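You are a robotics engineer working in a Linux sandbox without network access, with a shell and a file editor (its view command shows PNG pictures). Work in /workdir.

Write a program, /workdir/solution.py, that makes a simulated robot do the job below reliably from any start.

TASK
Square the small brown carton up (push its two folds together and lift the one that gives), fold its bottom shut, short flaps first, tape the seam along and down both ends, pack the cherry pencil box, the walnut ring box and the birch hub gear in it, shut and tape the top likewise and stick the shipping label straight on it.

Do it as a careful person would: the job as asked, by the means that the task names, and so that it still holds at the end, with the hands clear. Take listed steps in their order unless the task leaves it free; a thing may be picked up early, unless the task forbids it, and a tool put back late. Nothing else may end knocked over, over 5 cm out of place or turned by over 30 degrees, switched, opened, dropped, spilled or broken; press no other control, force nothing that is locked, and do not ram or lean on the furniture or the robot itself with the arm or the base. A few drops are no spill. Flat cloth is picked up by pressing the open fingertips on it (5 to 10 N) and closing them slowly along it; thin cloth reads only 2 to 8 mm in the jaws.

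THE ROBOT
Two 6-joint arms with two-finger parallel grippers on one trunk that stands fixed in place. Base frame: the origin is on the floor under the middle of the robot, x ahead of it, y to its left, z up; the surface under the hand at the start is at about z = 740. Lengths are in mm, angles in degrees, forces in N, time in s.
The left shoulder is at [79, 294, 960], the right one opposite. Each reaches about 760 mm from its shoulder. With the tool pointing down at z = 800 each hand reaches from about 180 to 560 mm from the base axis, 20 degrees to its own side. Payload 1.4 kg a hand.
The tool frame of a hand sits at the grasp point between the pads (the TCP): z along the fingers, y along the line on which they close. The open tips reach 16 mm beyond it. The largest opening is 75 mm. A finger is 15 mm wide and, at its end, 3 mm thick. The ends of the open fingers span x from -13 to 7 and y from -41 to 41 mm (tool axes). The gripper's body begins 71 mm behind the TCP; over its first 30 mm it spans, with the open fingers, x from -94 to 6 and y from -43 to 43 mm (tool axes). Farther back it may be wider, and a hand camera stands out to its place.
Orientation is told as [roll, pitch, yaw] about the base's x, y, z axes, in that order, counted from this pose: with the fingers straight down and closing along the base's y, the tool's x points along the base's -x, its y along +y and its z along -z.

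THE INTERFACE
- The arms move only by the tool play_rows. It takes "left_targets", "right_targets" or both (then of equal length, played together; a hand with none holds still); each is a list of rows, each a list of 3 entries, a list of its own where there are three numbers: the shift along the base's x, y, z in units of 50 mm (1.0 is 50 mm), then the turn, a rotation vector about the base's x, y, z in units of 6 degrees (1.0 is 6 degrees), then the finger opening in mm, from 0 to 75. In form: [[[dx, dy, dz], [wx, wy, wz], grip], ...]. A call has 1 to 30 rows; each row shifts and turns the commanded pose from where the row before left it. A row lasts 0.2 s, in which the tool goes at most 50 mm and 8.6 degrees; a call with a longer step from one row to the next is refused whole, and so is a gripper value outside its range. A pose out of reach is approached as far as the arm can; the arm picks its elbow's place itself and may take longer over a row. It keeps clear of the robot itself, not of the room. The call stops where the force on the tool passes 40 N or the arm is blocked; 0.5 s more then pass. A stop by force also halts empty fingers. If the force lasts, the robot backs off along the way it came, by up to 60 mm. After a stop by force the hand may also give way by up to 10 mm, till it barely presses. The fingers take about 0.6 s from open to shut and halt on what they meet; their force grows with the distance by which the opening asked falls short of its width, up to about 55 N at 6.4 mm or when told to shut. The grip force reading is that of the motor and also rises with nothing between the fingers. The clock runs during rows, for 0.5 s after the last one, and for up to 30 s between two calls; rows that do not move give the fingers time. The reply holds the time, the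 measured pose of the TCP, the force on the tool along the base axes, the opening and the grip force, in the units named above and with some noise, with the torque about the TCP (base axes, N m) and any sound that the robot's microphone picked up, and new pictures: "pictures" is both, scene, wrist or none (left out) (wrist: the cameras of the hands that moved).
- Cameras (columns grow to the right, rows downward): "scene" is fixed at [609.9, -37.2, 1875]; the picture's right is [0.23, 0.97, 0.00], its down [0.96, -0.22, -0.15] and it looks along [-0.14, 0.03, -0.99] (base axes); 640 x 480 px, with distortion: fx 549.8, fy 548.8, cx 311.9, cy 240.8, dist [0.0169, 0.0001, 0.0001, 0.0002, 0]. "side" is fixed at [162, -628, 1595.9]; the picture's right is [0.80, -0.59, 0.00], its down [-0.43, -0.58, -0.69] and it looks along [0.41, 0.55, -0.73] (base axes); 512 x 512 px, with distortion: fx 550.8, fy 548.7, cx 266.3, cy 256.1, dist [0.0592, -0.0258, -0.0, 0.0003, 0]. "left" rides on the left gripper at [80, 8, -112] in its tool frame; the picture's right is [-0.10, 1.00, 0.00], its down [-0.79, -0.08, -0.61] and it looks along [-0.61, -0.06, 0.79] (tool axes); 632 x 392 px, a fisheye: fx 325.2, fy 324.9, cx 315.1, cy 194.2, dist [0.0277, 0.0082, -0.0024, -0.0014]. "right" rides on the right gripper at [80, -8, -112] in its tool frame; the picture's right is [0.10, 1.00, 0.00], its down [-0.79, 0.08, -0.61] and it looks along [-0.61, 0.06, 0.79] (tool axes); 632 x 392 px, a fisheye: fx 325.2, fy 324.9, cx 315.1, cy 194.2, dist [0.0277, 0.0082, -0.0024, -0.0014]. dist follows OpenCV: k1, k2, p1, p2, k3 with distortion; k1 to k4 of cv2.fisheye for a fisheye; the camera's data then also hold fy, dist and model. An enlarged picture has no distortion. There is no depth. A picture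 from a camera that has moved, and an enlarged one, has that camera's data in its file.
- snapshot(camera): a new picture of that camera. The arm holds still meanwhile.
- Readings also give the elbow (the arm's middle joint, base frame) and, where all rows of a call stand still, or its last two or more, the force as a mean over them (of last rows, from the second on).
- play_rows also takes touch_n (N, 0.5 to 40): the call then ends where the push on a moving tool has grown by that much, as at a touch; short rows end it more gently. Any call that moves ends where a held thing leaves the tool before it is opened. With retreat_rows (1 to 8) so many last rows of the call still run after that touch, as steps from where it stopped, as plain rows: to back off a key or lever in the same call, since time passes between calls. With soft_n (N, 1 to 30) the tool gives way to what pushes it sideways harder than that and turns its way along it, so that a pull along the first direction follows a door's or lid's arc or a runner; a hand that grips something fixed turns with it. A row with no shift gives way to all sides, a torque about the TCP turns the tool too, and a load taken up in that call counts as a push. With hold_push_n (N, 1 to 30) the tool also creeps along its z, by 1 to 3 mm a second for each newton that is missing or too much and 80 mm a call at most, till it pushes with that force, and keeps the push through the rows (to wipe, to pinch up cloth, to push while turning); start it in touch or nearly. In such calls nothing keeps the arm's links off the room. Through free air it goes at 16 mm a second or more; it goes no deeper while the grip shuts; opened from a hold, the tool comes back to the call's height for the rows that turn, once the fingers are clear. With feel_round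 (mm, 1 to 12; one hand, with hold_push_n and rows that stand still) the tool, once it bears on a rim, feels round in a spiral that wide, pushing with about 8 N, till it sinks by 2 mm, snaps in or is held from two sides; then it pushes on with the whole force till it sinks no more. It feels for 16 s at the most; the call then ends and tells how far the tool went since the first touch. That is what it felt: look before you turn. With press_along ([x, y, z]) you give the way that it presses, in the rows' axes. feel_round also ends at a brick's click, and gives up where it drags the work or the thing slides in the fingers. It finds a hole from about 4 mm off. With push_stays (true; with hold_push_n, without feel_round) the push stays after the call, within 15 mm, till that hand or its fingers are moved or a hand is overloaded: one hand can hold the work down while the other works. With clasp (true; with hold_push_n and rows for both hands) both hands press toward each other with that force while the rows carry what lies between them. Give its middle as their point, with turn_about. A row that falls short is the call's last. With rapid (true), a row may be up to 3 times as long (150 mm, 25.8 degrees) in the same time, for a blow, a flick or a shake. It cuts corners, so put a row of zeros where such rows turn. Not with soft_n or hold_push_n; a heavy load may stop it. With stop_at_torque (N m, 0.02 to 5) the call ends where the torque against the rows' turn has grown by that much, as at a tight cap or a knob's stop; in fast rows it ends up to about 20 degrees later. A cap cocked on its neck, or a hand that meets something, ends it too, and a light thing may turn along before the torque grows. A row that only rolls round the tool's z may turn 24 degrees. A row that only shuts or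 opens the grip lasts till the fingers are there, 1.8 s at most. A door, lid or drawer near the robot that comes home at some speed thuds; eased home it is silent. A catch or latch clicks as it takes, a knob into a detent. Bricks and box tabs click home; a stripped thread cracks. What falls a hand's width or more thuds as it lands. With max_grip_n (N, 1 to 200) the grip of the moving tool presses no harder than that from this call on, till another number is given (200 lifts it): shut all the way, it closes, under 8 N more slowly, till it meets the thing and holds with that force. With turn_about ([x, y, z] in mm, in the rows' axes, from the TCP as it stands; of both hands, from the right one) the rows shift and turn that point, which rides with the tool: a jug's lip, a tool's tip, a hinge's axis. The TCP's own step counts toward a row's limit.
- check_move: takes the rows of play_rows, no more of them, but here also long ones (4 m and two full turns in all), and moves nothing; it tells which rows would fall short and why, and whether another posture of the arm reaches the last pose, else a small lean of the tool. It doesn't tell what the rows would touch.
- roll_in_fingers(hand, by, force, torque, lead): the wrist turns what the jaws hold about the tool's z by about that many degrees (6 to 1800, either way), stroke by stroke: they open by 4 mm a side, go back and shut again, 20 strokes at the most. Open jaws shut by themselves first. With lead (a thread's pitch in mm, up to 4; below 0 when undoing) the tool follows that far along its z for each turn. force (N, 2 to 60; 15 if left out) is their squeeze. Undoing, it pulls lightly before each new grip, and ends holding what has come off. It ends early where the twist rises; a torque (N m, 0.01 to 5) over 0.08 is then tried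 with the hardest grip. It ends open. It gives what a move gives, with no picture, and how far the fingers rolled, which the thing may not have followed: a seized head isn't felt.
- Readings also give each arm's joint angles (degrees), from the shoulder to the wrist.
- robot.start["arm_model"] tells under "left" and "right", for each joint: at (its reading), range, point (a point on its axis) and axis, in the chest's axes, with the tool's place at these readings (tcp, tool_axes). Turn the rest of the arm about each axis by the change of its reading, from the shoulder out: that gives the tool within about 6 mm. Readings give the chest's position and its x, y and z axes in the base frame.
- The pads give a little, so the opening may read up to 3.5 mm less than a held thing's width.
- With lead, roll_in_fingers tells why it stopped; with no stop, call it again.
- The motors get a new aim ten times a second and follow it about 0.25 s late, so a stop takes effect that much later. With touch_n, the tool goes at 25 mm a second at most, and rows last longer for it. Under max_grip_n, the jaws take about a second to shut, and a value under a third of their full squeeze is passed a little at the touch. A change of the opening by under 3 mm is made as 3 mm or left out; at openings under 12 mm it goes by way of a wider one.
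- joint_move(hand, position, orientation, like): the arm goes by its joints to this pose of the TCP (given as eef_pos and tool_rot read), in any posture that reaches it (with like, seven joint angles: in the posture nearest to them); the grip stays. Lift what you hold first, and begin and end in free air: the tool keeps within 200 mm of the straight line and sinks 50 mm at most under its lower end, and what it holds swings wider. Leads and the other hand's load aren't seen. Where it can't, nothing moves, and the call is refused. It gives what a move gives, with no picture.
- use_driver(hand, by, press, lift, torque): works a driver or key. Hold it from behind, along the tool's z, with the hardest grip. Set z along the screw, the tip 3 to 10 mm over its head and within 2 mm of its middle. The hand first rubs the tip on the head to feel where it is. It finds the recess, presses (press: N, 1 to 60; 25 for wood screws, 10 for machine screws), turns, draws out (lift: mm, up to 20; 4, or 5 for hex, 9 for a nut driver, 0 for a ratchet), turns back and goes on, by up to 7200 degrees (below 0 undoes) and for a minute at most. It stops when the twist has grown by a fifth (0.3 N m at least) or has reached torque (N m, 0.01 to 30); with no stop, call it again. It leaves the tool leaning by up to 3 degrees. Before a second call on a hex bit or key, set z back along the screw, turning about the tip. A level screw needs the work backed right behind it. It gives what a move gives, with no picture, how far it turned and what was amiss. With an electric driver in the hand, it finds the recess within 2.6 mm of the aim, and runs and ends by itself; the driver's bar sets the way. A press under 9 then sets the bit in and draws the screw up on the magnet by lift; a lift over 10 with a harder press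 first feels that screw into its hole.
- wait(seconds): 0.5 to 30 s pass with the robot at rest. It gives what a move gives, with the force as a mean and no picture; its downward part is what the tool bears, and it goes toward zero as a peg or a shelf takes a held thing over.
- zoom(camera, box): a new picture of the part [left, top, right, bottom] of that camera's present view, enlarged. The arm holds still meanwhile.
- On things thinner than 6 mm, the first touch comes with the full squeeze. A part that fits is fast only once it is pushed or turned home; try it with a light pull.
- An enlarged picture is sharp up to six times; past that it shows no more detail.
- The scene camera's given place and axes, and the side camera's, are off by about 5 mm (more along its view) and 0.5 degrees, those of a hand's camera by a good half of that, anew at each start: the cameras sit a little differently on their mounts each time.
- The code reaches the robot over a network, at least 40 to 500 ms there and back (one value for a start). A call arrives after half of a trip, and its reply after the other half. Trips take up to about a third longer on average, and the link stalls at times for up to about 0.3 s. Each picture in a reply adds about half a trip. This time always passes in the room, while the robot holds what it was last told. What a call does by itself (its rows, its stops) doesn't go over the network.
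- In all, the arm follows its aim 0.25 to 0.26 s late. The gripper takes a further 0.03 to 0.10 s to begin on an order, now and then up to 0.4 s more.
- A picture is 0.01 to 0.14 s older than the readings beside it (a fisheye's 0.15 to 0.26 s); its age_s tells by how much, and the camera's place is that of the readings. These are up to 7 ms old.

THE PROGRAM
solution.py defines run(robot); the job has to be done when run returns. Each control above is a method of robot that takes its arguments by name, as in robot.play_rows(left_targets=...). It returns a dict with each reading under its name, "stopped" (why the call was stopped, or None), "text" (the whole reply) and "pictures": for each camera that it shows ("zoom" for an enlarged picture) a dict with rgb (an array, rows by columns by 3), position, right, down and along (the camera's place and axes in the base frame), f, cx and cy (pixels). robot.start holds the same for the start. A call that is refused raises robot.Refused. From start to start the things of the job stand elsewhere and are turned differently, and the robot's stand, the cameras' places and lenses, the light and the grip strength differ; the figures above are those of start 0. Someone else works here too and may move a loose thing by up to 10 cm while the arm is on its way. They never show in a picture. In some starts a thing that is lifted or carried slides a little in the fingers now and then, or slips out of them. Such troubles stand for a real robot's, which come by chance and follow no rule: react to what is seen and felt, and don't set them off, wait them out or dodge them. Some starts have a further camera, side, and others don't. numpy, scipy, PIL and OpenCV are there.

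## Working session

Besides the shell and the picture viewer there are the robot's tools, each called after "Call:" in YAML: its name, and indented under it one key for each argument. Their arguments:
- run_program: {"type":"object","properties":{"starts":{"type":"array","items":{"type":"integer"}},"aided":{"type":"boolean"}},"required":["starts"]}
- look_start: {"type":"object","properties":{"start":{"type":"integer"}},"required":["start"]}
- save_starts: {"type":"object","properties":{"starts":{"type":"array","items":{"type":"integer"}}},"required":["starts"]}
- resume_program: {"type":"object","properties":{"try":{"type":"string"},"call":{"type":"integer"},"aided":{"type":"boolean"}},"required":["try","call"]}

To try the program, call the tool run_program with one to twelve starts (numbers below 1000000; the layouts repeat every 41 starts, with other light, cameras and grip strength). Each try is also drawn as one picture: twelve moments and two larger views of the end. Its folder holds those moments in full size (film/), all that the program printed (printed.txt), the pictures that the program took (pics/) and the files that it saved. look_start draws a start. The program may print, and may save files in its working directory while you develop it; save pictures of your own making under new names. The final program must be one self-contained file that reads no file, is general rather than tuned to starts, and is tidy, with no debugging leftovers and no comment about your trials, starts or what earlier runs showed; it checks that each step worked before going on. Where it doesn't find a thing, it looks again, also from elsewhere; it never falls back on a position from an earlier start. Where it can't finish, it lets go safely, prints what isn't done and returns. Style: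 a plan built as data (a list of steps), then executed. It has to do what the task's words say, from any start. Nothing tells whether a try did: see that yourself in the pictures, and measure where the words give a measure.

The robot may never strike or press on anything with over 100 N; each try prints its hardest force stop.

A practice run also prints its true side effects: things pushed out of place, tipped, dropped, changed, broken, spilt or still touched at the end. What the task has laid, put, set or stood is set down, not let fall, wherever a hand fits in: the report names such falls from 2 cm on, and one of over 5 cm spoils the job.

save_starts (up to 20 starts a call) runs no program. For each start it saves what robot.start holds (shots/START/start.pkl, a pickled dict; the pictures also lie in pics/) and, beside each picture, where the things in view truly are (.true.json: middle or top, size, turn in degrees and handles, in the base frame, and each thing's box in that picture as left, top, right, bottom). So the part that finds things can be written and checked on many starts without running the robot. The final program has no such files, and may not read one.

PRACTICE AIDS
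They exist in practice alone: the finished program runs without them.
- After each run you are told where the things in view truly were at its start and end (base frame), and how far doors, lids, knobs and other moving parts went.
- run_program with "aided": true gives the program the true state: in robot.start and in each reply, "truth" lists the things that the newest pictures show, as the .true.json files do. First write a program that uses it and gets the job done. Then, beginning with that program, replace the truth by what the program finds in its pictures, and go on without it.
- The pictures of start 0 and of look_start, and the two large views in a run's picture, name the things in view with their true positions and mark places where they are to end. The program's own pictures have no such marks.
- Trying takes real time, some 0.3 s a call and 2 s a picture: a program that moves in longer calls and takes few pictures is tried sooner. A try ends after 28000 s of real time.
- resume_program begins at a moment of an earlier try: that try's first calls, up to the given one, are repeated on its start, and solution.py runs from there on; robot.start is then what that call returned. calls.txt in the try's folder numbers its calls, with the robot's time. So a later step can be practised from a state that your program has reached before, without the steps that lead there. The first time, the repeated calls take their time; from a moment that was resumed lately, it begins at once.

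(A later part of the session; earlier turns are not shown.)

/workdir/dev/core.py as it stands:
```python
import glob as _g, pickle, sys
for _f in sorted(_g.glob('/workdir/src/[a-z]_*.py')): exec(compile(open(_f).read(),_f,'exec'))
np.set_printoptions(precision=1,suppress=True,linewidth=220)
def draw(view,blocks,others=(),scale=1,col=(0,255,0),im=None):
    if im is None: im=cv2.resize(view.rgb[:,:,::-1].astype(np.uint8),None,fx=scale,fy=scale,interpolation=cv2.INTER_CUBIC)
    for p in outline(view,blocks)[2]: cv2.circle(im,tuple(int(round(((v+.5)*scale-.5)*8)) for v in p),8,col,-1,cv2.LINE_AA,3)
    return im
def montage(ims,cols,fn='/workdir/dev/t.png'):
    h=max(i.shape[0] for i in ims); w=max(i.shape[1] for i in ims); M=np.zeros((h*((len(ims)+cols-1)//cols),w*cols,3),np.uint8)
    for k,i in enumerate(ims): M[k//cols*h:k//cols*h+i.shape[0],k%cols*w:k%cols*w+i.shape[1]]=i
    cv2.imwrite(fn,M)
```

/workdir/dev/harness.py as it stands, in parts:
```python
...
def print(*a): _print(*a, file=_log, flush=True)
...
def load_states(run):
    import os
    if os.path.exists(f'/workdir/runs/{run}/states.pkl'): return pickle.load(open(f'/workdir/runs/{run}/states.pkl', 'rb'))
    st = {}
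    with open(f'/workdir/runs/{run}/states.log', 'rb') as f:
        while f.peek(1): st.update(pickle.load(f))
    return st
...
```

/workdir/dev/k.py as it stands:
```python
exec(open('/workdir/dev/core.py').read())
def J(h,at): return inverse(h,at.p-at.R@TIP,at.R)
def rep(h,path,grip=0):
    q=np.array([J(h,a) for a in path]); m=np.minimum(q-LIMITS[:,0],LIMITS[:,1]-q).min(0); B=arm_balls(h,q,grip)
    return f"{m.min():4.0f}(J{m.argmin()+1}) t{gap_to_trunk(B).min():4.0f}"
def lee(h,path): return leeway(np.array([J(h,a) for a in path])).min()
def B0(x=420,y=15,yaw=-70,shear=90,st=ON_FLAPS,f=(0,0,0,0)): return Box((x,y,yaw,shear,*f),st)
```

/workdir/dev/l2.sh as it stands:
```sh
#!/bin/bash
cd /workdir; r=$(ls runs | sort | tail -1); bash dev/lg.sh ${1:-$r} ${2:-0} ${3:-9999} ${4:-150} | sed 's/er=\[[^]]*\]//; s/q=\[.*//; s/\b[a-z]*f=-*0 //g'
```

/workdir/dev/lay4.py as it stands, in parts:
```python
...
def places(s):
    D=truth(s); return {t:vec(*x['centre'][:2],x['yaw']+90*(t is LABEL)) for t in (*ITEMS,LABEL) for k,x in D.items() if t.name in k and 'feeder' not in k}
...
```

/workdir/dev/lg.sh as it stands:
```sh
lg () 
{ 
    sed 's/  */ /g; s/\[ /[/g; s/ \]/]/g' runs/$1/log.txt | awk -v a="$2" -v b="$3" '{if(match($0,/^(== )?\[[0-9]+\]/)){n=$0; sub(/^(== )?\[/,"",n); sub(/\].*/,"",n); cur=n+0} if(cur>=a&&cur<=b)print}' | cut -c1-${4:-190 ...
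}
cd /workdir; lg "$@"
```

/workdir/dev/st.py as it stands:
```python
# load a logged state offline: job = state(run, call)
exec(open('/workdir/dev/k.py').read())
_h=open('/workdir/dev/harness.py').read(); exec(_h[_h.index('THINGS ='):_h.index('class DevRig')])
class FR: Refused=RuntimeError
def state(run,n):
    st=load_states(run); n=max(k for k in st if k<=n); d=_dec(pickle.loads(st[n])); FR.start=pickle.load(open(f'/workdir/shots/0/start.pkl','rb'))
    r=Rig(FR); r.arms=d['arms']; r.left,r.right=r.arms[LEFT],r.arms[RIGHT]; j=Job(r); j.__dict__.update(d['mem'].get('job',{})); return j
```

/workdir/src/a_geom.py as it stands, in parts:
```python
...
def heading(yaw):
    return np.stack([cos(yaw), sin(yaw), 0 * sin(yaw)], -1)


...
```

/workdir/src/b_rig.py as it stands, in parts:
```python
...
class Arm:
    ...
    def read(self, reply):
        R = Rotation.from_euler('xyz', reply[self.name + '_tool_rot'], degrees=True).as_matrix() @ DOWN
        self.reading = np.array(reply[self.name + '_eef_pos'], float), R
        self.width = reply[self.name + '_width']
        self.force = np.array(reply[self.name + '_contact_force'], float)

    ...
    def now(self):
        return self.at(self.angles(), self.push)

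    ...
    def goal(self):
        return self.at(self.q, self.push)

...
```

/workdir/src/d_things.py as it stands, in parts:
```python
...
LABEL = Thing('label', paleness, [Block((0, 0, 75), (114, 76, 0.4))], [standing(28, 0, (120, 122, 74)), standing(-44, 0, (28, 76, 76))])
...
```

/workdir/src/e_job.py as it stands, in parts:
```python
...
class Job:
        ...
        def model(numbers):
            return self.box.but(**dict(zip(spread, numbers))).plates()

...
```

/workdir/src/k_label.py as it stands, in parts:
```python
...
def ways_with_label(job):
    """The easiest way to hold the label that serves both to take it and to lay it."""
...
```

```bash
cd /workdir; cat > dev/lb1.py <<'E'
exec(open('/workdir/dev/st.py').read())
import re
for s in (44,46,51,55,61,69,72,77):
    run=f'097_start{s}'; L=open(f'runs/{run}/log.txt').read()
    m=re.findall(r'\[(\d+)\] label True',L); n=int(m[1])
    st=load_states(run)
    j=state(run,n); tk,se=ways_with_label(j)
    print(s,'place',j.places[LABEL],'taking',tk,'setting',se, 'box',j.box.numbers[:3])
    for k in range(n+1,n+8):
        j=state(run,k); a=j.right; p=j.places[LABEL]; A=np.c_[heading(p[2]),heading(p[2]+90),Z]; c=LABEL.model(p)[0].c
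        print('   ',k,'now',(a.now.p-c)@A,'goal',(a.goal.p-c)@A,'F',a.force@A,'w',a.width,'q',np.round(a.q))
E
python3 dev/lb1.py 2>&1 | cut -c1-220
```

```text
44 place [ 533.  -362.7  -22.2] taking (28, 10, -1) setting (-35, 0, 30, 10, -1) box [425.3 -51.1 -39.6]
    766 now [-80.  -11.4   6.5] goal [-74.4  -6.1  16.2] F [-1.2 -1.3  2.5] w 33.9 q [  7.  28. 153. -62. 106. -76.]
    767 now [-75.8  -9.3  13.7] goal [-74.4  -6.1  16.2] F [-1.3 -1.1  1.8] w 33.9 q [  7.  28. 153. -62. 106. -76.]
    768 now [-74.3  -8.1  15.4] goal [-74.4  -6.1  16.2] F [-0.3 -1.6 -4. ] w 33.9 q [  7.  28. 153. -62. 106. -76.]
    769 now [-74.2  -7.9  15.7] goal [-74.4  -6.1  16.2] F [-0.  -1.2 -4.1] w 33.9 q [  7.  28. 153. -62. 106. -76.]
    770 now [-74.2  -7.9  15.7] goal [-74.4  -6.1  16.2] F [-0.  -1.2 -4.1] w 33.9 q [  7.  28. 153. -62. 106. -76.]
    771 now [-73.7  -7.9  14.5] goal [-73.9  -6.1  15. ] F [-0.  -1.2 -4.1] w 33.9 q [  7.  28. 152. -61. 106. -76.]
    772 now [-43.6   2.    2.4] goal [-44.  -0.   0.] F [-2.2 -0.9  2.5] w 33.9 q [  5.  35. 145. -61. 104. -77.]
46 place [ 507.8 -379.6   23.4] taking (42, -40, 1) setting (35, 180, 37, -40, 1) box [430.2 -49.4 -38.7]
    760 now [-66.5  24.5   9.6] goal [-63.9  22.5  17.9] F [ 0.9 -0.2  2.9] w 33.8 q [-14.  14. 160. -53.  99.  66.]
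    761 now [-61.3  21.9  17.4] goal [-63.9  22.5  17.9] F [ 1.  -0.4  3.5] w 33.8 q [-14.  14. 160. -53.  99.  66.]
    762 now [-64.   25.1  15. ] goal [-63.9  22.5  17.9] F [ 1.9 -2.2 -3. ] w 33.8 q [-14.  14. 160. -53.  99.  66.]
    763 now [-64.3  25.1  14.9] goal [-63.9  22.5  17.9] F [ 1.4 -1.6 -3.3] w 33.8 q [-14.  14. 160. -53.  99.  66.]
    764 now [-66.   23.2  15. ] goal [-63.9  22.5  17.9] F [ 0.   0.9 -3.2] w 33.8 q [-14.  14. 160. -53.  99.  66.]
    765 now [-65.9  23.   15.1] goal [-63.9  22.5  17.9] F [ 0.7 -0.2 -4.2] w 33.8 q [-14.  14. 160. -53.  99.  66.]
    766 now [-64.6  23.7  16.2] goal [-63.9  22.5  17.9] F [-0.3 -0.7 -3.8] w 33.8 q [-14.  14. 160. -53.  99.  66.]
51 place [ 619.  -344.9   14.8] taking (14, 10, -1) setting (-35, 0, 30, 10, -1) box [428.4 -68.4 -41. ]
    757 now [-83.5  -4.5  -1.1] goal [-77.4  -6.1   8.3] F [-1.8  0.4  3. ] w 33.9 q [ -20.   47.  138.  -76.   46. -101.]
    758 now [-81.   -6.2   4.9] goal [-77.4  -6.1   8.3] F [-2.   0.5  2.8] w 33.9 q [ -20.   47.  138.  -76.   46. -101.]
    759 now [-77.5  -4.8   8.9] goal [-77.4  -6.1   8.3] F [-2.4  0.4  2.4] w 33.9 q [ -20.   47.  138.  -76.   46. -101.]
    760 now [-77.2  -4.8   9.4] goal [-77.4  -6.1   8.3] F [-2.2 -0.5  1.9] w 33.9 q [ -20.   47.  138.  -76.   46. -101.]
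    761 now [-77.2  -4.8   9.4] goal [-77.4  -6.1   8.3] F [-2.2 -0.5  1.9] w 33.9 q [ -20.   47.  138.  -76.   46. -101.]
    762 now [-76.3  -5.    7.6] goal [-76.5  -6.3   6.6] F [-2.2 -0.5  1.9] w 33.9 q [ -20.   48.  137.  -76.   46. -101.]
    763 now [-42.7   1.6   1.9] goal [-44.   0.  -0.] F [-2.8  0.5  4. ] w 33.9 q [-16.  51. 131. -74.  50. -99.]
55 place [ 673.9 -481.8  -22.7] taking (28, 10, -1) setting (-35, 0, 23, 10, -1) box [434.8 -53.5 -38.8]
    692 now [-78.   -6.7   5.2] goal [-74.4  -6.1  16.2] F [-3.6 -0.6  2.2] w 33.8 q [-12.  41. 118. -41.  89. -85.]
    693 now [-74.8  -6.5  10.5] goal [-74.4  -6.1  16.2] F [-3.8 -0.7  2.1] w 33.8 q [-12.  41. 118. -41.  89. -85.]
    694 now [-74.5  -6.5  11.9] goal [-74.4  -6.1  16.2] F [ 0.9 -0.8 -2.1] w 33.8 q [-12.  41. 118. -41.  89. -85.]
    695 now [-74.5  -6.4  12.1] goal [-74.4  -6.1  16.2] F [ 0.9  0.  -2.2] w 33.8 q [-12.  41. 118. -41.  89. -85.]
    696 now [-74.9  -7.   14.1] goal [-74.4  -6.1  16.2] F [ 3.2  0.2 -2.9] w 33.8 q [-12.  41. 118. -41.  89. -85.]
    697 now [-74.9  -7.   15.8] goal [-74.4  -6.1  16.2] F [ 3.6  0.4 -3.2] w 33.8 q [-12.  41. 118. -41.  89. -85.]
    698 now [-74.9  -7.   15.8] goal [-74.4  -6.1  16.2] F [ 3.6  0.4 -3.2] w 33.8 q [-12.  41. 118. -41.  89. -85.]
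61 place [ 487.5 -384.1    0.5] taking (42, -40, 1) setting (35, 180, 30, -40, 1) box [433.6 -51.5 -40.9]
    674 now [-66.2  24.3  13.6] goal [-63.9  22.5  17.9] F [-0.1  1.3  1.4] w 33.8 q [  5.   9. 157. -31. 134.  94.]
    675 now [-61.2  24.9  18.3] goal [-63.9  22.5  17.9] F [-0.4  1.9  3.6] w 33.8 q [  5.   9. 157. -31. 134.  94.]
    676 now [-63.7  22.6  16.6] goal [-63.9  22.5  17.9] F [ 2.5  1.2 -1.8] w 33.8 q [  5.   9. 157. -31. 134.  94.]
    677 now [-63.9  22.7  16.5] goal [-63.9  22.5  17.9] F [ 3.5  2.  -1.5] w 33.8 q [  5.   9. 157. -31. 134.  94.]
    678 now [-63.9  22.7  16.5] goal [-63.9  22.5  17.9] F [ 3.5  2.  -1.5] w 33.8 q [  5.   9. 157. -31. 134.  94.]
    679 now [-63.5  23.   15.8] goal [-63.5  22.8  17.2] F [ 3.5  2.  -1.5] w 33.8 q [  5.   9. 157. -31. 134.  94.]
    680 now [-47.8  -0.1  -4.4] goal [-44.  -0.  -0.] F [-3.4  1.   2.6] w 33.8 q [ -0.  18. 154. -40. 130.  89.]
69 place [ 537.3 -474.7    7.2] taking (35, -40, 1) setting (-35, 180, 37, -40, 1) box [431.3 -53.  -40.3]
    728 now [-66.7  23.1  11. ] goal [-66.   22.5  15.4] F [-0.6  0.9  2.8] w 33.9 q [-19.  27. 147. -57. 107.  74.]
    729 now [-63.2  22.3  16.6] goal [-66.   22.5  15.4] F [-0.6  0.9  3. ] w 33.9 q [-19.  27. 147. -57. 107.  74.]
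    730 now [-63.6  20.5  18.3] goal [-66.   22.5  15.4] F [0.5 1.3 3. ] w 33.9 q [-19.  27. 147. -57. 107.  74.]
    731 now [-63.5  20.4  18.8] goal [-66.   22.5  15.4] F [ 0.4 -0.   2.4] w 33.9 q [-19.  27. 147. -57. 107.  74.]
    732 now [-64.1  22.7  17.1] goal [-66.   22.5  15.4] F [ 0.5 -0.3  0.6] w 33.9 q [-19.  27. 147. -57. 107.  74.]
    733 now [-64.5  23.1  16.2] goal [-66.   22.5  15.4] F [ 1.4 -0.7  0.4] w 33.9 q [-19.  27. 147. -57. 107.  74.]
    734 now [-64.5  23.1  16.2] goal [-66.   22.5  15.4] F [ 1.4 -0.7  0.4] w 33.9 q [-19.  27. 147. -57. 107.  74.]
72 place [ 504.9 -322.4   15.4] taking (42, -40, 1) setting (35, 180, 30, -40, 1) box [432.3 -44.7 -41.1]
    744 now [-73.7  19.4  10. ] goal [-63.9  22.5  17.9] F [1.4 0.6 1.9] w 33.8 q [  8.  12. 157. -40. 124.  84.]
    745 now [-67.9  18.9  16.5] goal [-63.9  22.5  17.9] F [0.7 0.8 2.9] w 33.8 q [  8.  12. 157. -40. 124.  84.]
    746 now [-67.8  19.6  11.6] goal [-63.9  22.5  17.9] F [-1.3  0.7  2.6] w 33.8 q [  8.  12. 157. -40. 124.  84.]
    747 now [-66.5  19.6  13.1] goal [-63.9  22.5  17.9] F [-0.9  0.5  1.9] w 33.8 q [  8.  12. 157. -40. 124.  84.]
    748 now [-65.5  24.6  15.6] goal [-63.9  22.5  17.9] F [-0.7 -2.  -3.3] w 33.8 q [  8.  12. 157. -40. 124.  84.]
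    749 now [-66.3  23.   16.2] goal [-63.9  22.5  17.9] F [-0.7 -1.7 -4. ] w 33.8 q [  8.  12. 157. -40. 124.  84.]
    750 now [-64.3  22.1  18.2] goal [-63.9  22.5  17.9] F [-1.6 -1.1 -4.4] w 33.8 q [  8.  12. 157. -40. 124.  84.]
77 place [ 694.9 -461.6   20.3] taking (28, -40, 1) setting (35, 180, 30, -40, 1) box [419.  -69.6 -43.2]
    766 now [-70.9  29.1   3.7] goal [-67.7  22.5  12.6] F [-2.8  3.1  1.2] w 33.8 q [-19.  45. 117. -51.  94.  73.]
    767 now [-67.5  26.5  11.7] goal [-67.7  22.5  12.6] F [-1.6  3.1  2.1] w 33.8 q [-19.  45. 117. -51.  94.  73.]
    768 now [-68.1  23.4  11.4] goal [-67.7  22.5  12.6] F [-2.7  3.7  2.2] w 33.8 q [-19.  45. 117. -51.  94.  73.]
    769 now [-68.1  23.1  11.6] goal [-67.7  22.5  12.6] F [-2.9  3.1  2.3] w 33.8 q [-19.  45. 117. -51.  94.  73.]
    770 now [-68.1  23.1  11.6] goal [-67.7  22.5  12.6] F [-2.9  3.1  2.3] w 33.8 q [-19.  45. 117. -51.  94.  73.]
    771 now [-67.5  23.1  11.1] goal [-67.1  22.5  12. ] F [-2.9  3.1  2.3] w 33.8 q [-19.  45. 116. -51.  94.  73.]
    772 now [-43.2   0.4   1.4] goal [-44.   0.   0.] F [-3.7  4.   2.7] w 33.8 q [-19.  51. 107. -47.  94.  73.]
```

```bash
cd /workdir; cat > dev/lb2.py <<'E'
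exec(open('/workdir/dev/st.py').read())
run=sys.argv[1]; a0,b0=int(sys.argv[2]),int(sys.argv[3])
p=state(run,a0).places[LABEL]; A=np.c_[heading(p[2]),heading(p[2]+90),Z]; c=LABEL.model(p)[0].c
for k in range(a0,b0):
    j=state(run,k); a=j.right
    print('   ',k,'now',(a.now.p-c)@A,'goal',(a.goal.p-c)@A,'F',a.force@A,'w',a.width,a.grip,'q',np.round(a.q),'trim',a.trim)
E
python3 dev/lb2.py 097_start46 769 779; python3 dev/lb2.py 097_start61 679 688; python3 dev/lb2.py 097_start72 751 759;  ls runs/097_start46/film runs/097_start46/pics | tail -30 | tr '\n' ' '; ls runs/097_start46/v*.png | tail
```

```text
    769 now [-64.3  23.5  15.4] goal [-63.7  22.5  17. ] F [-0.6 -0.5 -3.2] w 33.8 34 q [-14.  14. 160. -52. 100.  66.] trim [ 0.  -0.8  0.2  0.4  0.2  0. ]
    770 now [-45.6   2.5  -0.2] goal [-44.   0.  -0.] F [-1.4  2.6  3.5] w 33.8 34 q [-15.  23. 154. -55.  98.  65.] trim [ 0.  -0.8  0.2  0.4  0.2  0. ]
    771 now [-44.3   1.9   0.6] goal [-44.   0.  -0.] F [-1.4  2.3  3.8] w 33.8 34 q [-15.  23. 154. -55.  98.  65.] trim [ 0.  -0.8  0.2  0.4  0.2  0. ]
    772 now [-44.5  -0.5   0.5] goal [-44.   0.  -0.] F [-2.3  2.3  2.9] w 33.8 34 q [-15.  23. 154. -55.  98.  65.] trim [-0.3 -0.6 -0.2  0.4 -0.1  0. ]
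    773 now [-44.6  -0.5  -0.5] goal [-44.   0.  -0.] F [-1.6  2.   2.8] w 33.8 34 q [-15.  23. 154. -55.  98.  65.] trim [-0.3 -0.6 -0.2  0.4 -0.1  0. ]
    774 now [-38.3  -2.6  18.2] goal [-44.   0.  -0.] F [1.2 0.  0.8] w 0.2 0 q [-15.  23. 154. -55.  98.  65.] trim [-0.3 -0.6 -0.2  0.4 -0.1  0. ]
    775 now [-38.2  -2.4  18.2] goal [-38.4  -2.5  18.1] F [-0.  -0.5  1.4] w 0.2 0 q [-16.  21. 154. -57.  97.  66.] trim [0. 0. 0. 0. 0. 0.]
    776 now [-38.4  -2.7  18. ] goal [-38.4  -2.5  18.1] F [ 0.6 -0.4  1.5] w 0.2 0.2 q [-16.  21. 154. -57.  97.  66.] trim [0. 0. 0. 0. 0. 0.]
    777 now [-74.2  37.8  44.2] goal [-74.3  36.5  46.2] F [ 1.7 -2.4 -2.7] w 0.2 0.2 q [-13.   3. 165. -50.  99.  67.] trim [0. 0. 0. 0. 0. 0.]
    778 now [-75.3  38.4  43. ] goal [-74.3  36.5  46.2] F [ 1.4 -2.7 -3.1] w 0.2 0.2 q [-13.   3. 165. -50.  99.  67.] trim [0. 0. 0. 0. 0. 0.]
    679 now [-63.5  23.   15.8] goal [-63.5  22.8  17.2] F [ 3.5  2.  -1.5] w 33.8 34 q [  5.   9. 157. -31. 134.  94.] trim [-0.4  0.   0.4  0.  -0.2 -0.2]
    680 now [-47.8  -0.1  -4.4] goal [-44.  -0.  -0.] F [-3.4  1.   2.6] w 33.8 34 q [ -0.  18. 154. -40. 130.  89.] trim [-0.4  0.   0.4  0.  -0.2 -0.2]
    681 now [-46.9  -0.   -3.6] goal [-44.  -0.  -0.] F [-2.5  2.2  2.4] w 33.8 34 q [ -0.  18. 154. -40. 130.  89.] trim [-0.4  0.   0.4  0.  -0.2 -0.2]
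    682 now [-45.1  -0.1  -2. ] goal [-44.  -0.  -0.] F [-0.9  0.1 -2.4] w 33.8 34 q [ -0.  18. 154. -40. 130.  89.] trim [-0.4  0.   0.1  0.  -0.2 -0.2]
    683 now [-44.9  -0.2  -1.8] goal [-44.  -0.  -0.] F [-0.4  0.5 -1.9] w 33.8 34 q [ -0.  18. 154. -40. 130.  89.] trim [-0.4  0.   0.1  0.  -0.2 -0.2]
    684 now [-44.6  -0.1  -1.2] goal [-44.  -0.  -0.] F [-0.7  0.2 -3.8] w 33.8 34 q [ -0.  18. 154. -40. 130.  89.] trim [-0.4 -0.2  0.1  0.  -0.2 -0.1]
    685 now [-44.2  -0.1  -0.8] goal [-44.  -0.  -0.] F [-0.6  0.5 -3.1] w 33.8 34 q [ -0.  18. 154. -40. 130.  89.] trim [-0.4 -0.2  0.1  0.  -0.2 -0.1]
    686 now [-40.2  -0.4  15.4] goal [-44.  -0.  -0.] F [-5.4  1.8  3.8] w 0.2 0 q [ -0.  18. 154. -40. 130.  89.] trim [-0.4 -0.2  0.1  0.  -0.2 -0.1]
    687 now [-14.6  -0.8  68.6] goal [-18.  -0.  65.] F [-4.1 -0.7  0. ] w 0.2 0 q [ -0.   9. 127.  13. 130.  89.] trim [-0.4 -0.2  0.1  0.  -0.2 -0.1]
    751 now [-64.   22.   18.4] goal [-63.9  22.5  17.9] F [-1.  -1.6 -4.3] w 33.8 34 q [  8.  12. 157. -40. 124.  84.] trim [ 2.4  1.2 -1.3 -0.1  4.1  1.4]
    752 now [-64.   22.   18.4] goal [-63.9  22.5  17.9] F [-1.  -1.6 -4.3] w 33.8 34 q [  8.  12. 157. -40. 124.  84.] trim [ 2.4  1.2 -1.3 -0.1  4.1  1.4]
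    753 now [-63.9  21.9  17.8] goal [-63.8  22.4  17.4] F [-1.  -1.6 -4.3] w 33.8 34 q [  8.  12. 156. -40. 124.  84.] trim [ 2.4  1.2 -1.3 -0.1  4.1  1.4]
    754 now [-46.    0.9  -3.1] goal [-43.9  -0.2   0. ] F [-1.9  3.1  2.9] w 33.8 34 q [  3.  21. 152. -46. 121.  81.] trim [ 2.4  1.2 -1.3 -0.1  4.1  1.4]
    755 now [-43.2  -0.1  -1.1] goal [-43.9  -0.2   0. ] F [-2.   2.2  1.4] w 33.8 34 q [  3.  21. 152. -46. 121.  81.] trim [ 2.4  1.2 -1.3 -0.1  4.1  1.4]
    756 now [-36.8  -1.5  16.7] goal [-43.9  -0.2   0. ] F [-3.4  1.9  2.7] w 0.2 0 q [  3.  21. 152. -46. 121.  81.] trim [ 2.4  1.2 -1.3 -0.1  4.1  1.4]
    757 now [-11.9   0.6  70.7] goal [-17.9  -0.2  65. ] F [-4.6  0.6 -0.2] w 0.2 0 q [  6.  11. 126.   6. 125.  80.] trim [ 2.4  1.2 -1.3 -0.1  4.1  1.4]
    758 now [-12.6  -1.3 134.4] goal [-17.9  -0.2 130. ] F [-0.5  0.5 -2.6] w 0.2 0 q [  6.   5. 117.  21. 125.  80.] trim [ 2.4  1.2 -1.3 -0.1  4.1  1.4]
799_right.json 799_right.png 808_zoom.json 808_zoom.png 809_right.json 809_right.png 821_zoom.json 821_zoom.png 824_left.json 824_left.png 828_right.json 828_right.png 831_zoom.json 831_zoom.png 834_zoom.json 834_zoom.png 835_right.json 835_right.png 841_zoom.json 841_zoom.png 844_left.json 844_left.png 848_right.json 848_right.png 851_zoom.json 851_zoom.png 854_zoom.json 854_zoom.png 855_right.json 855_right.png runs/097_start46/v384_left.png
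runs/097_start46/v388_down.png
runs/097_start46/v489_in.png
runs/097_start46/v529_in.png
runs/097_start46/v572_in.png
runs/097_start46/v690_wall.png
runs/097_start46/v698_top.png
runs/097_start46/v706_end.png
runs/097_start46/v712_left.png
runs/097_start46/v716_down.png
```

```bash
cd /workdir; python3 dev/lb2.py 097_start44 776 782 | cut -c1-110; python3 dev/lb2.py 097_start51 764 770| cut -c1-110; python3 dev/lb2.py 097_start55 701 707| cut -c1-110;python3 dev/lb2.py 097_start69 737 743| cut -c1-110; python3 dev/lb2.py 097_start77 772 777| cut -c1-110; cat dev/mv.py; python3 dev/mv.py 1.2 2 '097_start46/pics/769_right.png' '097_start46/pics/768_zoom.png' '097_start51/pics/76[0-2]_right.png' '097_start46/pics/799_right.png'
```

```text
    776 now [-45.2  -0.3  -3. ] goal [-44.  -0.   0.] F [-1.7  0.  -3.5] w 33.9 34 q [  5.  35. 145. -61. 104.
    777 now [-44.8  -0.3  -2.6] goal [-44.  -0.   0.] F [-0.2  0.6 -3.1] w 33.9 34 q [  5.  35. 145. -61. 104.
    778 now [-43.6   0.3   1. ] goal [-44.   0.   0.] F [ 0.4  0.1 -3.2] w 33.9 34 q [  5.  35. 145. -61. 104.
    779 now [-40.2  -1.   11.9] goal [-44.   0.   0.] F [-1.5  0.7  1.4] w 0.3 0 q [  5.  35. 145. -61. 104. -
    780 now [-15.7   0.1  71.2] goal [-18.  -0.  65.] F [-0.2 -0.1 -3. ] w 0.3 0 q [  1.  17. 125.  -7.  97. -
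    781 now [-17.3   2.1 138.5] goal [-18.  -0. 130.] F [ 0.9 -0.4 -2.6] w 0.3 0 q [  1.  10. 117.   8.  97. -
    764 now [-42.6   1.3   1.4] goal [-44.   0.  -0.] F [-3.   0.4  4.2] w 33.9 34 q [-16.  51. 131. -74.  50.
    765 now [-43.6   1.2  -0.4] goal [-44.  -0.  -0.] F [-2.1  1.3  0.2] w 33.9 34 q [-16.  51. 131. -74.  50.
    766 now [-43.6   1.3  -0.6] goal [-44.  -0.  -0.] F [-1.5  1.5  2.4] w 33.9 34 q [-16.  51. 131. -74.  50.
    767 now [-42.4   1.8   5.4] goal [-44.   0.  -0.] F [-6.5  2.8  3.3] w 0.0 0 q [-16.  51. 131. -74.  50. -
    768 now [-14.6   1.   67.3] goal [-18.   0.  65.] F [-1.2  0.2 -3.5] w 0.0 0 q [ -12.   28.  119.  -20.   
    769 now [-16.3  -0.3 131.9] goal [-18.  -0. 130.] F [-0.4  1.  -3. ] w 0.0 0 q [ -12.   20.  114.   -6.   
    701 now [-45.1  -1.5  -1.1] goal [-44.   0.  -0.] F [-4.4 -0.8  2.2] w 33.8 34 q [-12.  48. 108. -39.  89.
    702 now [-43.6  -1.4  -0.1] goal [-44.   0.  -0.] F [-4.1 -1.5  2. ] w 33.8 34 q [-12.  48. 108. -39.  89.
    703 now [-43.3  -1.2   0.3] goal [-44.   0.  -0.] F [-4.4 -1.1  2.9] w 33.8 34 q [-12.  48. 108. -39.  89.
    704 now [-40.9  -0.2   7.2] goal [-44.   0.  -0.] F [ 0.8 -0.4  2.4] w 0.3 0 q [-12.  48. 108. -39.  89. -
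    705 now [-15.8   2.3  71.4] goal [-18.   0.  65.] F [-6.5 -0.5  0.3] w 0.3 0 q [-13.  44.  80.  10.  87. -
    706 now [-18.    2.6 131.7] goal [-18.  -0. 130.] F [-0.4  0.5 -2.8] w 0.3 0 q [-13.  40.  72.  22.  87. -
    737 now [-45.2   0.5  -1.8] goal [-44.  -0.   0.] F [-2.4  2.   2.8] w 33.9 34 q [-21.  34. 140. -57. 105.
    738 now [-44.8   0.6  -1.4] goal [-44.  -0.   0.] F [-1.7  3.1 -2.2] w 33.9 34 q [-21.  34. 140. -57. 105.
    739 now [-44.9   0.5  -1.5] goal [-44.  -0.   0.] F [-1.3  1.3 -2.5] w 33.9 34 q [-21.  34. 140. -57. 105.
    740 now [-39.8  -2.   15.2] goal [-44.  -0.   0.] F [-1.8  0.6  1.4] w 0.3 0 q [-21.  34. 140. -57. 105.  
    741 now [-15.2  -2.9  65.1] goal [-18.   0.  65.] F [ 0.  -0.7 -2.3] w 0.3 0 q [-17.  21. 119.  -9. 113.  
    742 now [-14.2  -3.  132.9] goal [-18.   0. 130.] F [-0.7 -0.2 -3.2] w 0.3 0 q [-17.  14. 112.   5. 113.  
    772 now [-43.2   0.4   1.4] goal [-44.   0.   0.] F [-3.7  4.   2.7] w 33.8 34 q [-19.  51. 107. -47.  94.
    773 now [-43.4   0.1   0.2] goal [-44.   0.   0.] F [-3.7  3.7  1.8] w 33.8 34 q [-19.  51. 107. -47.  94.
    774 now [-41.1  -1.6   7.6] goal [-44.  -0.   0.] F [-0.8  1.3  3. ] w 0.3 0 q [-19.  51. 107. -47.  94.  
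    775 now [-18.3  -3.3  64. ] goal [-18.   0.  65.] F [-0.3 -1.  -2.5] w 0.3 0 q [-15.  43.  88.  -7. 102.  
    776 now [-17.4  -3.2 130.8] goal [-18.  -0. 130.] F [-0.9  0.  -3.1] w 0.3 0 q [-15.  38.  81.   5. 102.  
exec(open('/workdir/dev/core.py').read())
import glob
k=float(sys.argv[1]); n=int(sys.argv[2]); ims=[]
for a in sys.argv[3:]:
    for f in sorted(glob.glob('/workdir/runs/'+a)):
        im=cv2.imread(f); im=cv2.resize(im,None,fx=k*480/im.shape[0],fy=k*480/im.shape[0],interpolation=cv2.INTER_AREA); cv2.putText(im,f.split('start')[1][:22],(4,16),0,.5,(0,255,255),1); ims.append(im)
montage(ims,n)
```

View /workdir/dev/t.png

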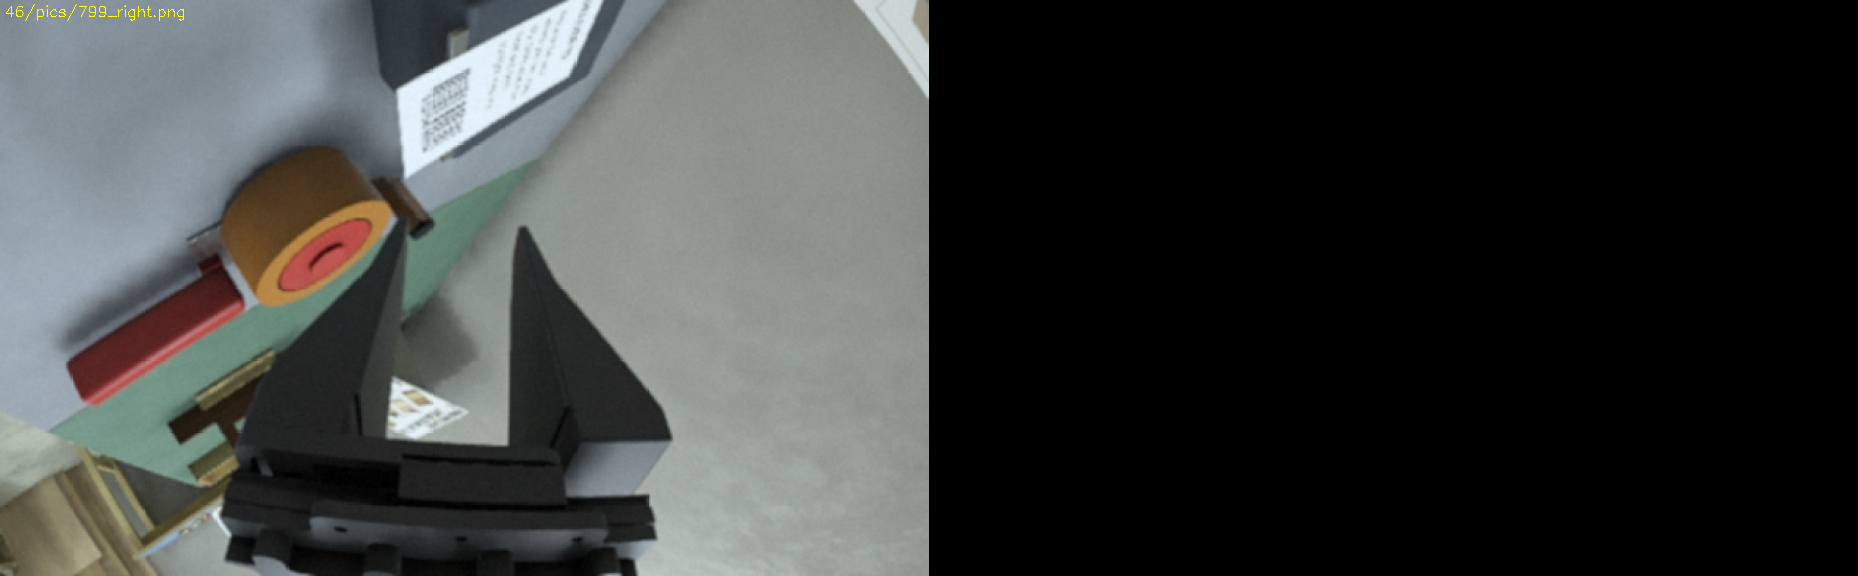

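```bash
cd /workdir; ls runs/097_start46/pics | grep png | awk -F_ '$1>755' | tr '\n' ' '; bash dev/l2.sh 097_start46 790 860 230 | grep -v "^ C "; grep -i -A3 "label" runs/097_start46/printed.txt | head; python3 dev/mv.py 0.9 3 '097_start46/pics/76[5-9]_*.png' '097_start46/pics/770_*.png' '097_start46/pics/79[0-8]_*.png'
```

```text
760_scene.png 773_zoom.png 776_zoom.png 777_right.png 780_zoom.png 781_right.png 795_zoom.png 798_zoom.png 799_right.png 808_zoom.png 809_right.png 821_zoom.png 824_left.png 828_right.png 831_zoom.png 834_zoom.png 835_right.png 841_zoom.png 844_left.png 848_right.png 851_zoom.png 854_zoom.png 855_right.png [791] fit True [430.2 -49.4 -38.7 91.9 86.7 84.2 79.6 87] d=[0 -0 0.1 -0.2] cnt=[[199, 186]] |s|=0.3 err [-0 -1.1 1.5] 0.3
[795] label False [507.8 -379.7 23.5] d=[0 0 0] cnt=[[33, 2], [1, 1]] |s|=0.1 true [398.0, -381.0, 808.0] -125.0
Could not take the label off the feeder: the label is not to be seen.
[808] fit True [430.2 -49.4 -38.8 92.2 86.3 83.6 74.1 87.3] d=[0 0 -0.1 0.3] cnt=[[221, 191], [154, 123], [164, 146]] |s|=1.2 err [-0.2 -0.9 1.5] 0.2
[810] fit True [430.3 -49.4 -38.7 92 86.2 83.5 74 87.2] d=[0 -0 0.1 -0.2] cnt=[[222, 189]] |s|=0.2 err [0 -1.1 1.5] 0.3
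[814] label False [507.8 -379.7 23.5] d=[0 0 0] cnt=[[42, 8], [23, 13]] |s|=0.3 true [408.0, -382.0, 806.0] -107.0
Could not take the label off the feeder: the label is not to be seen.
== GAVE UP
```

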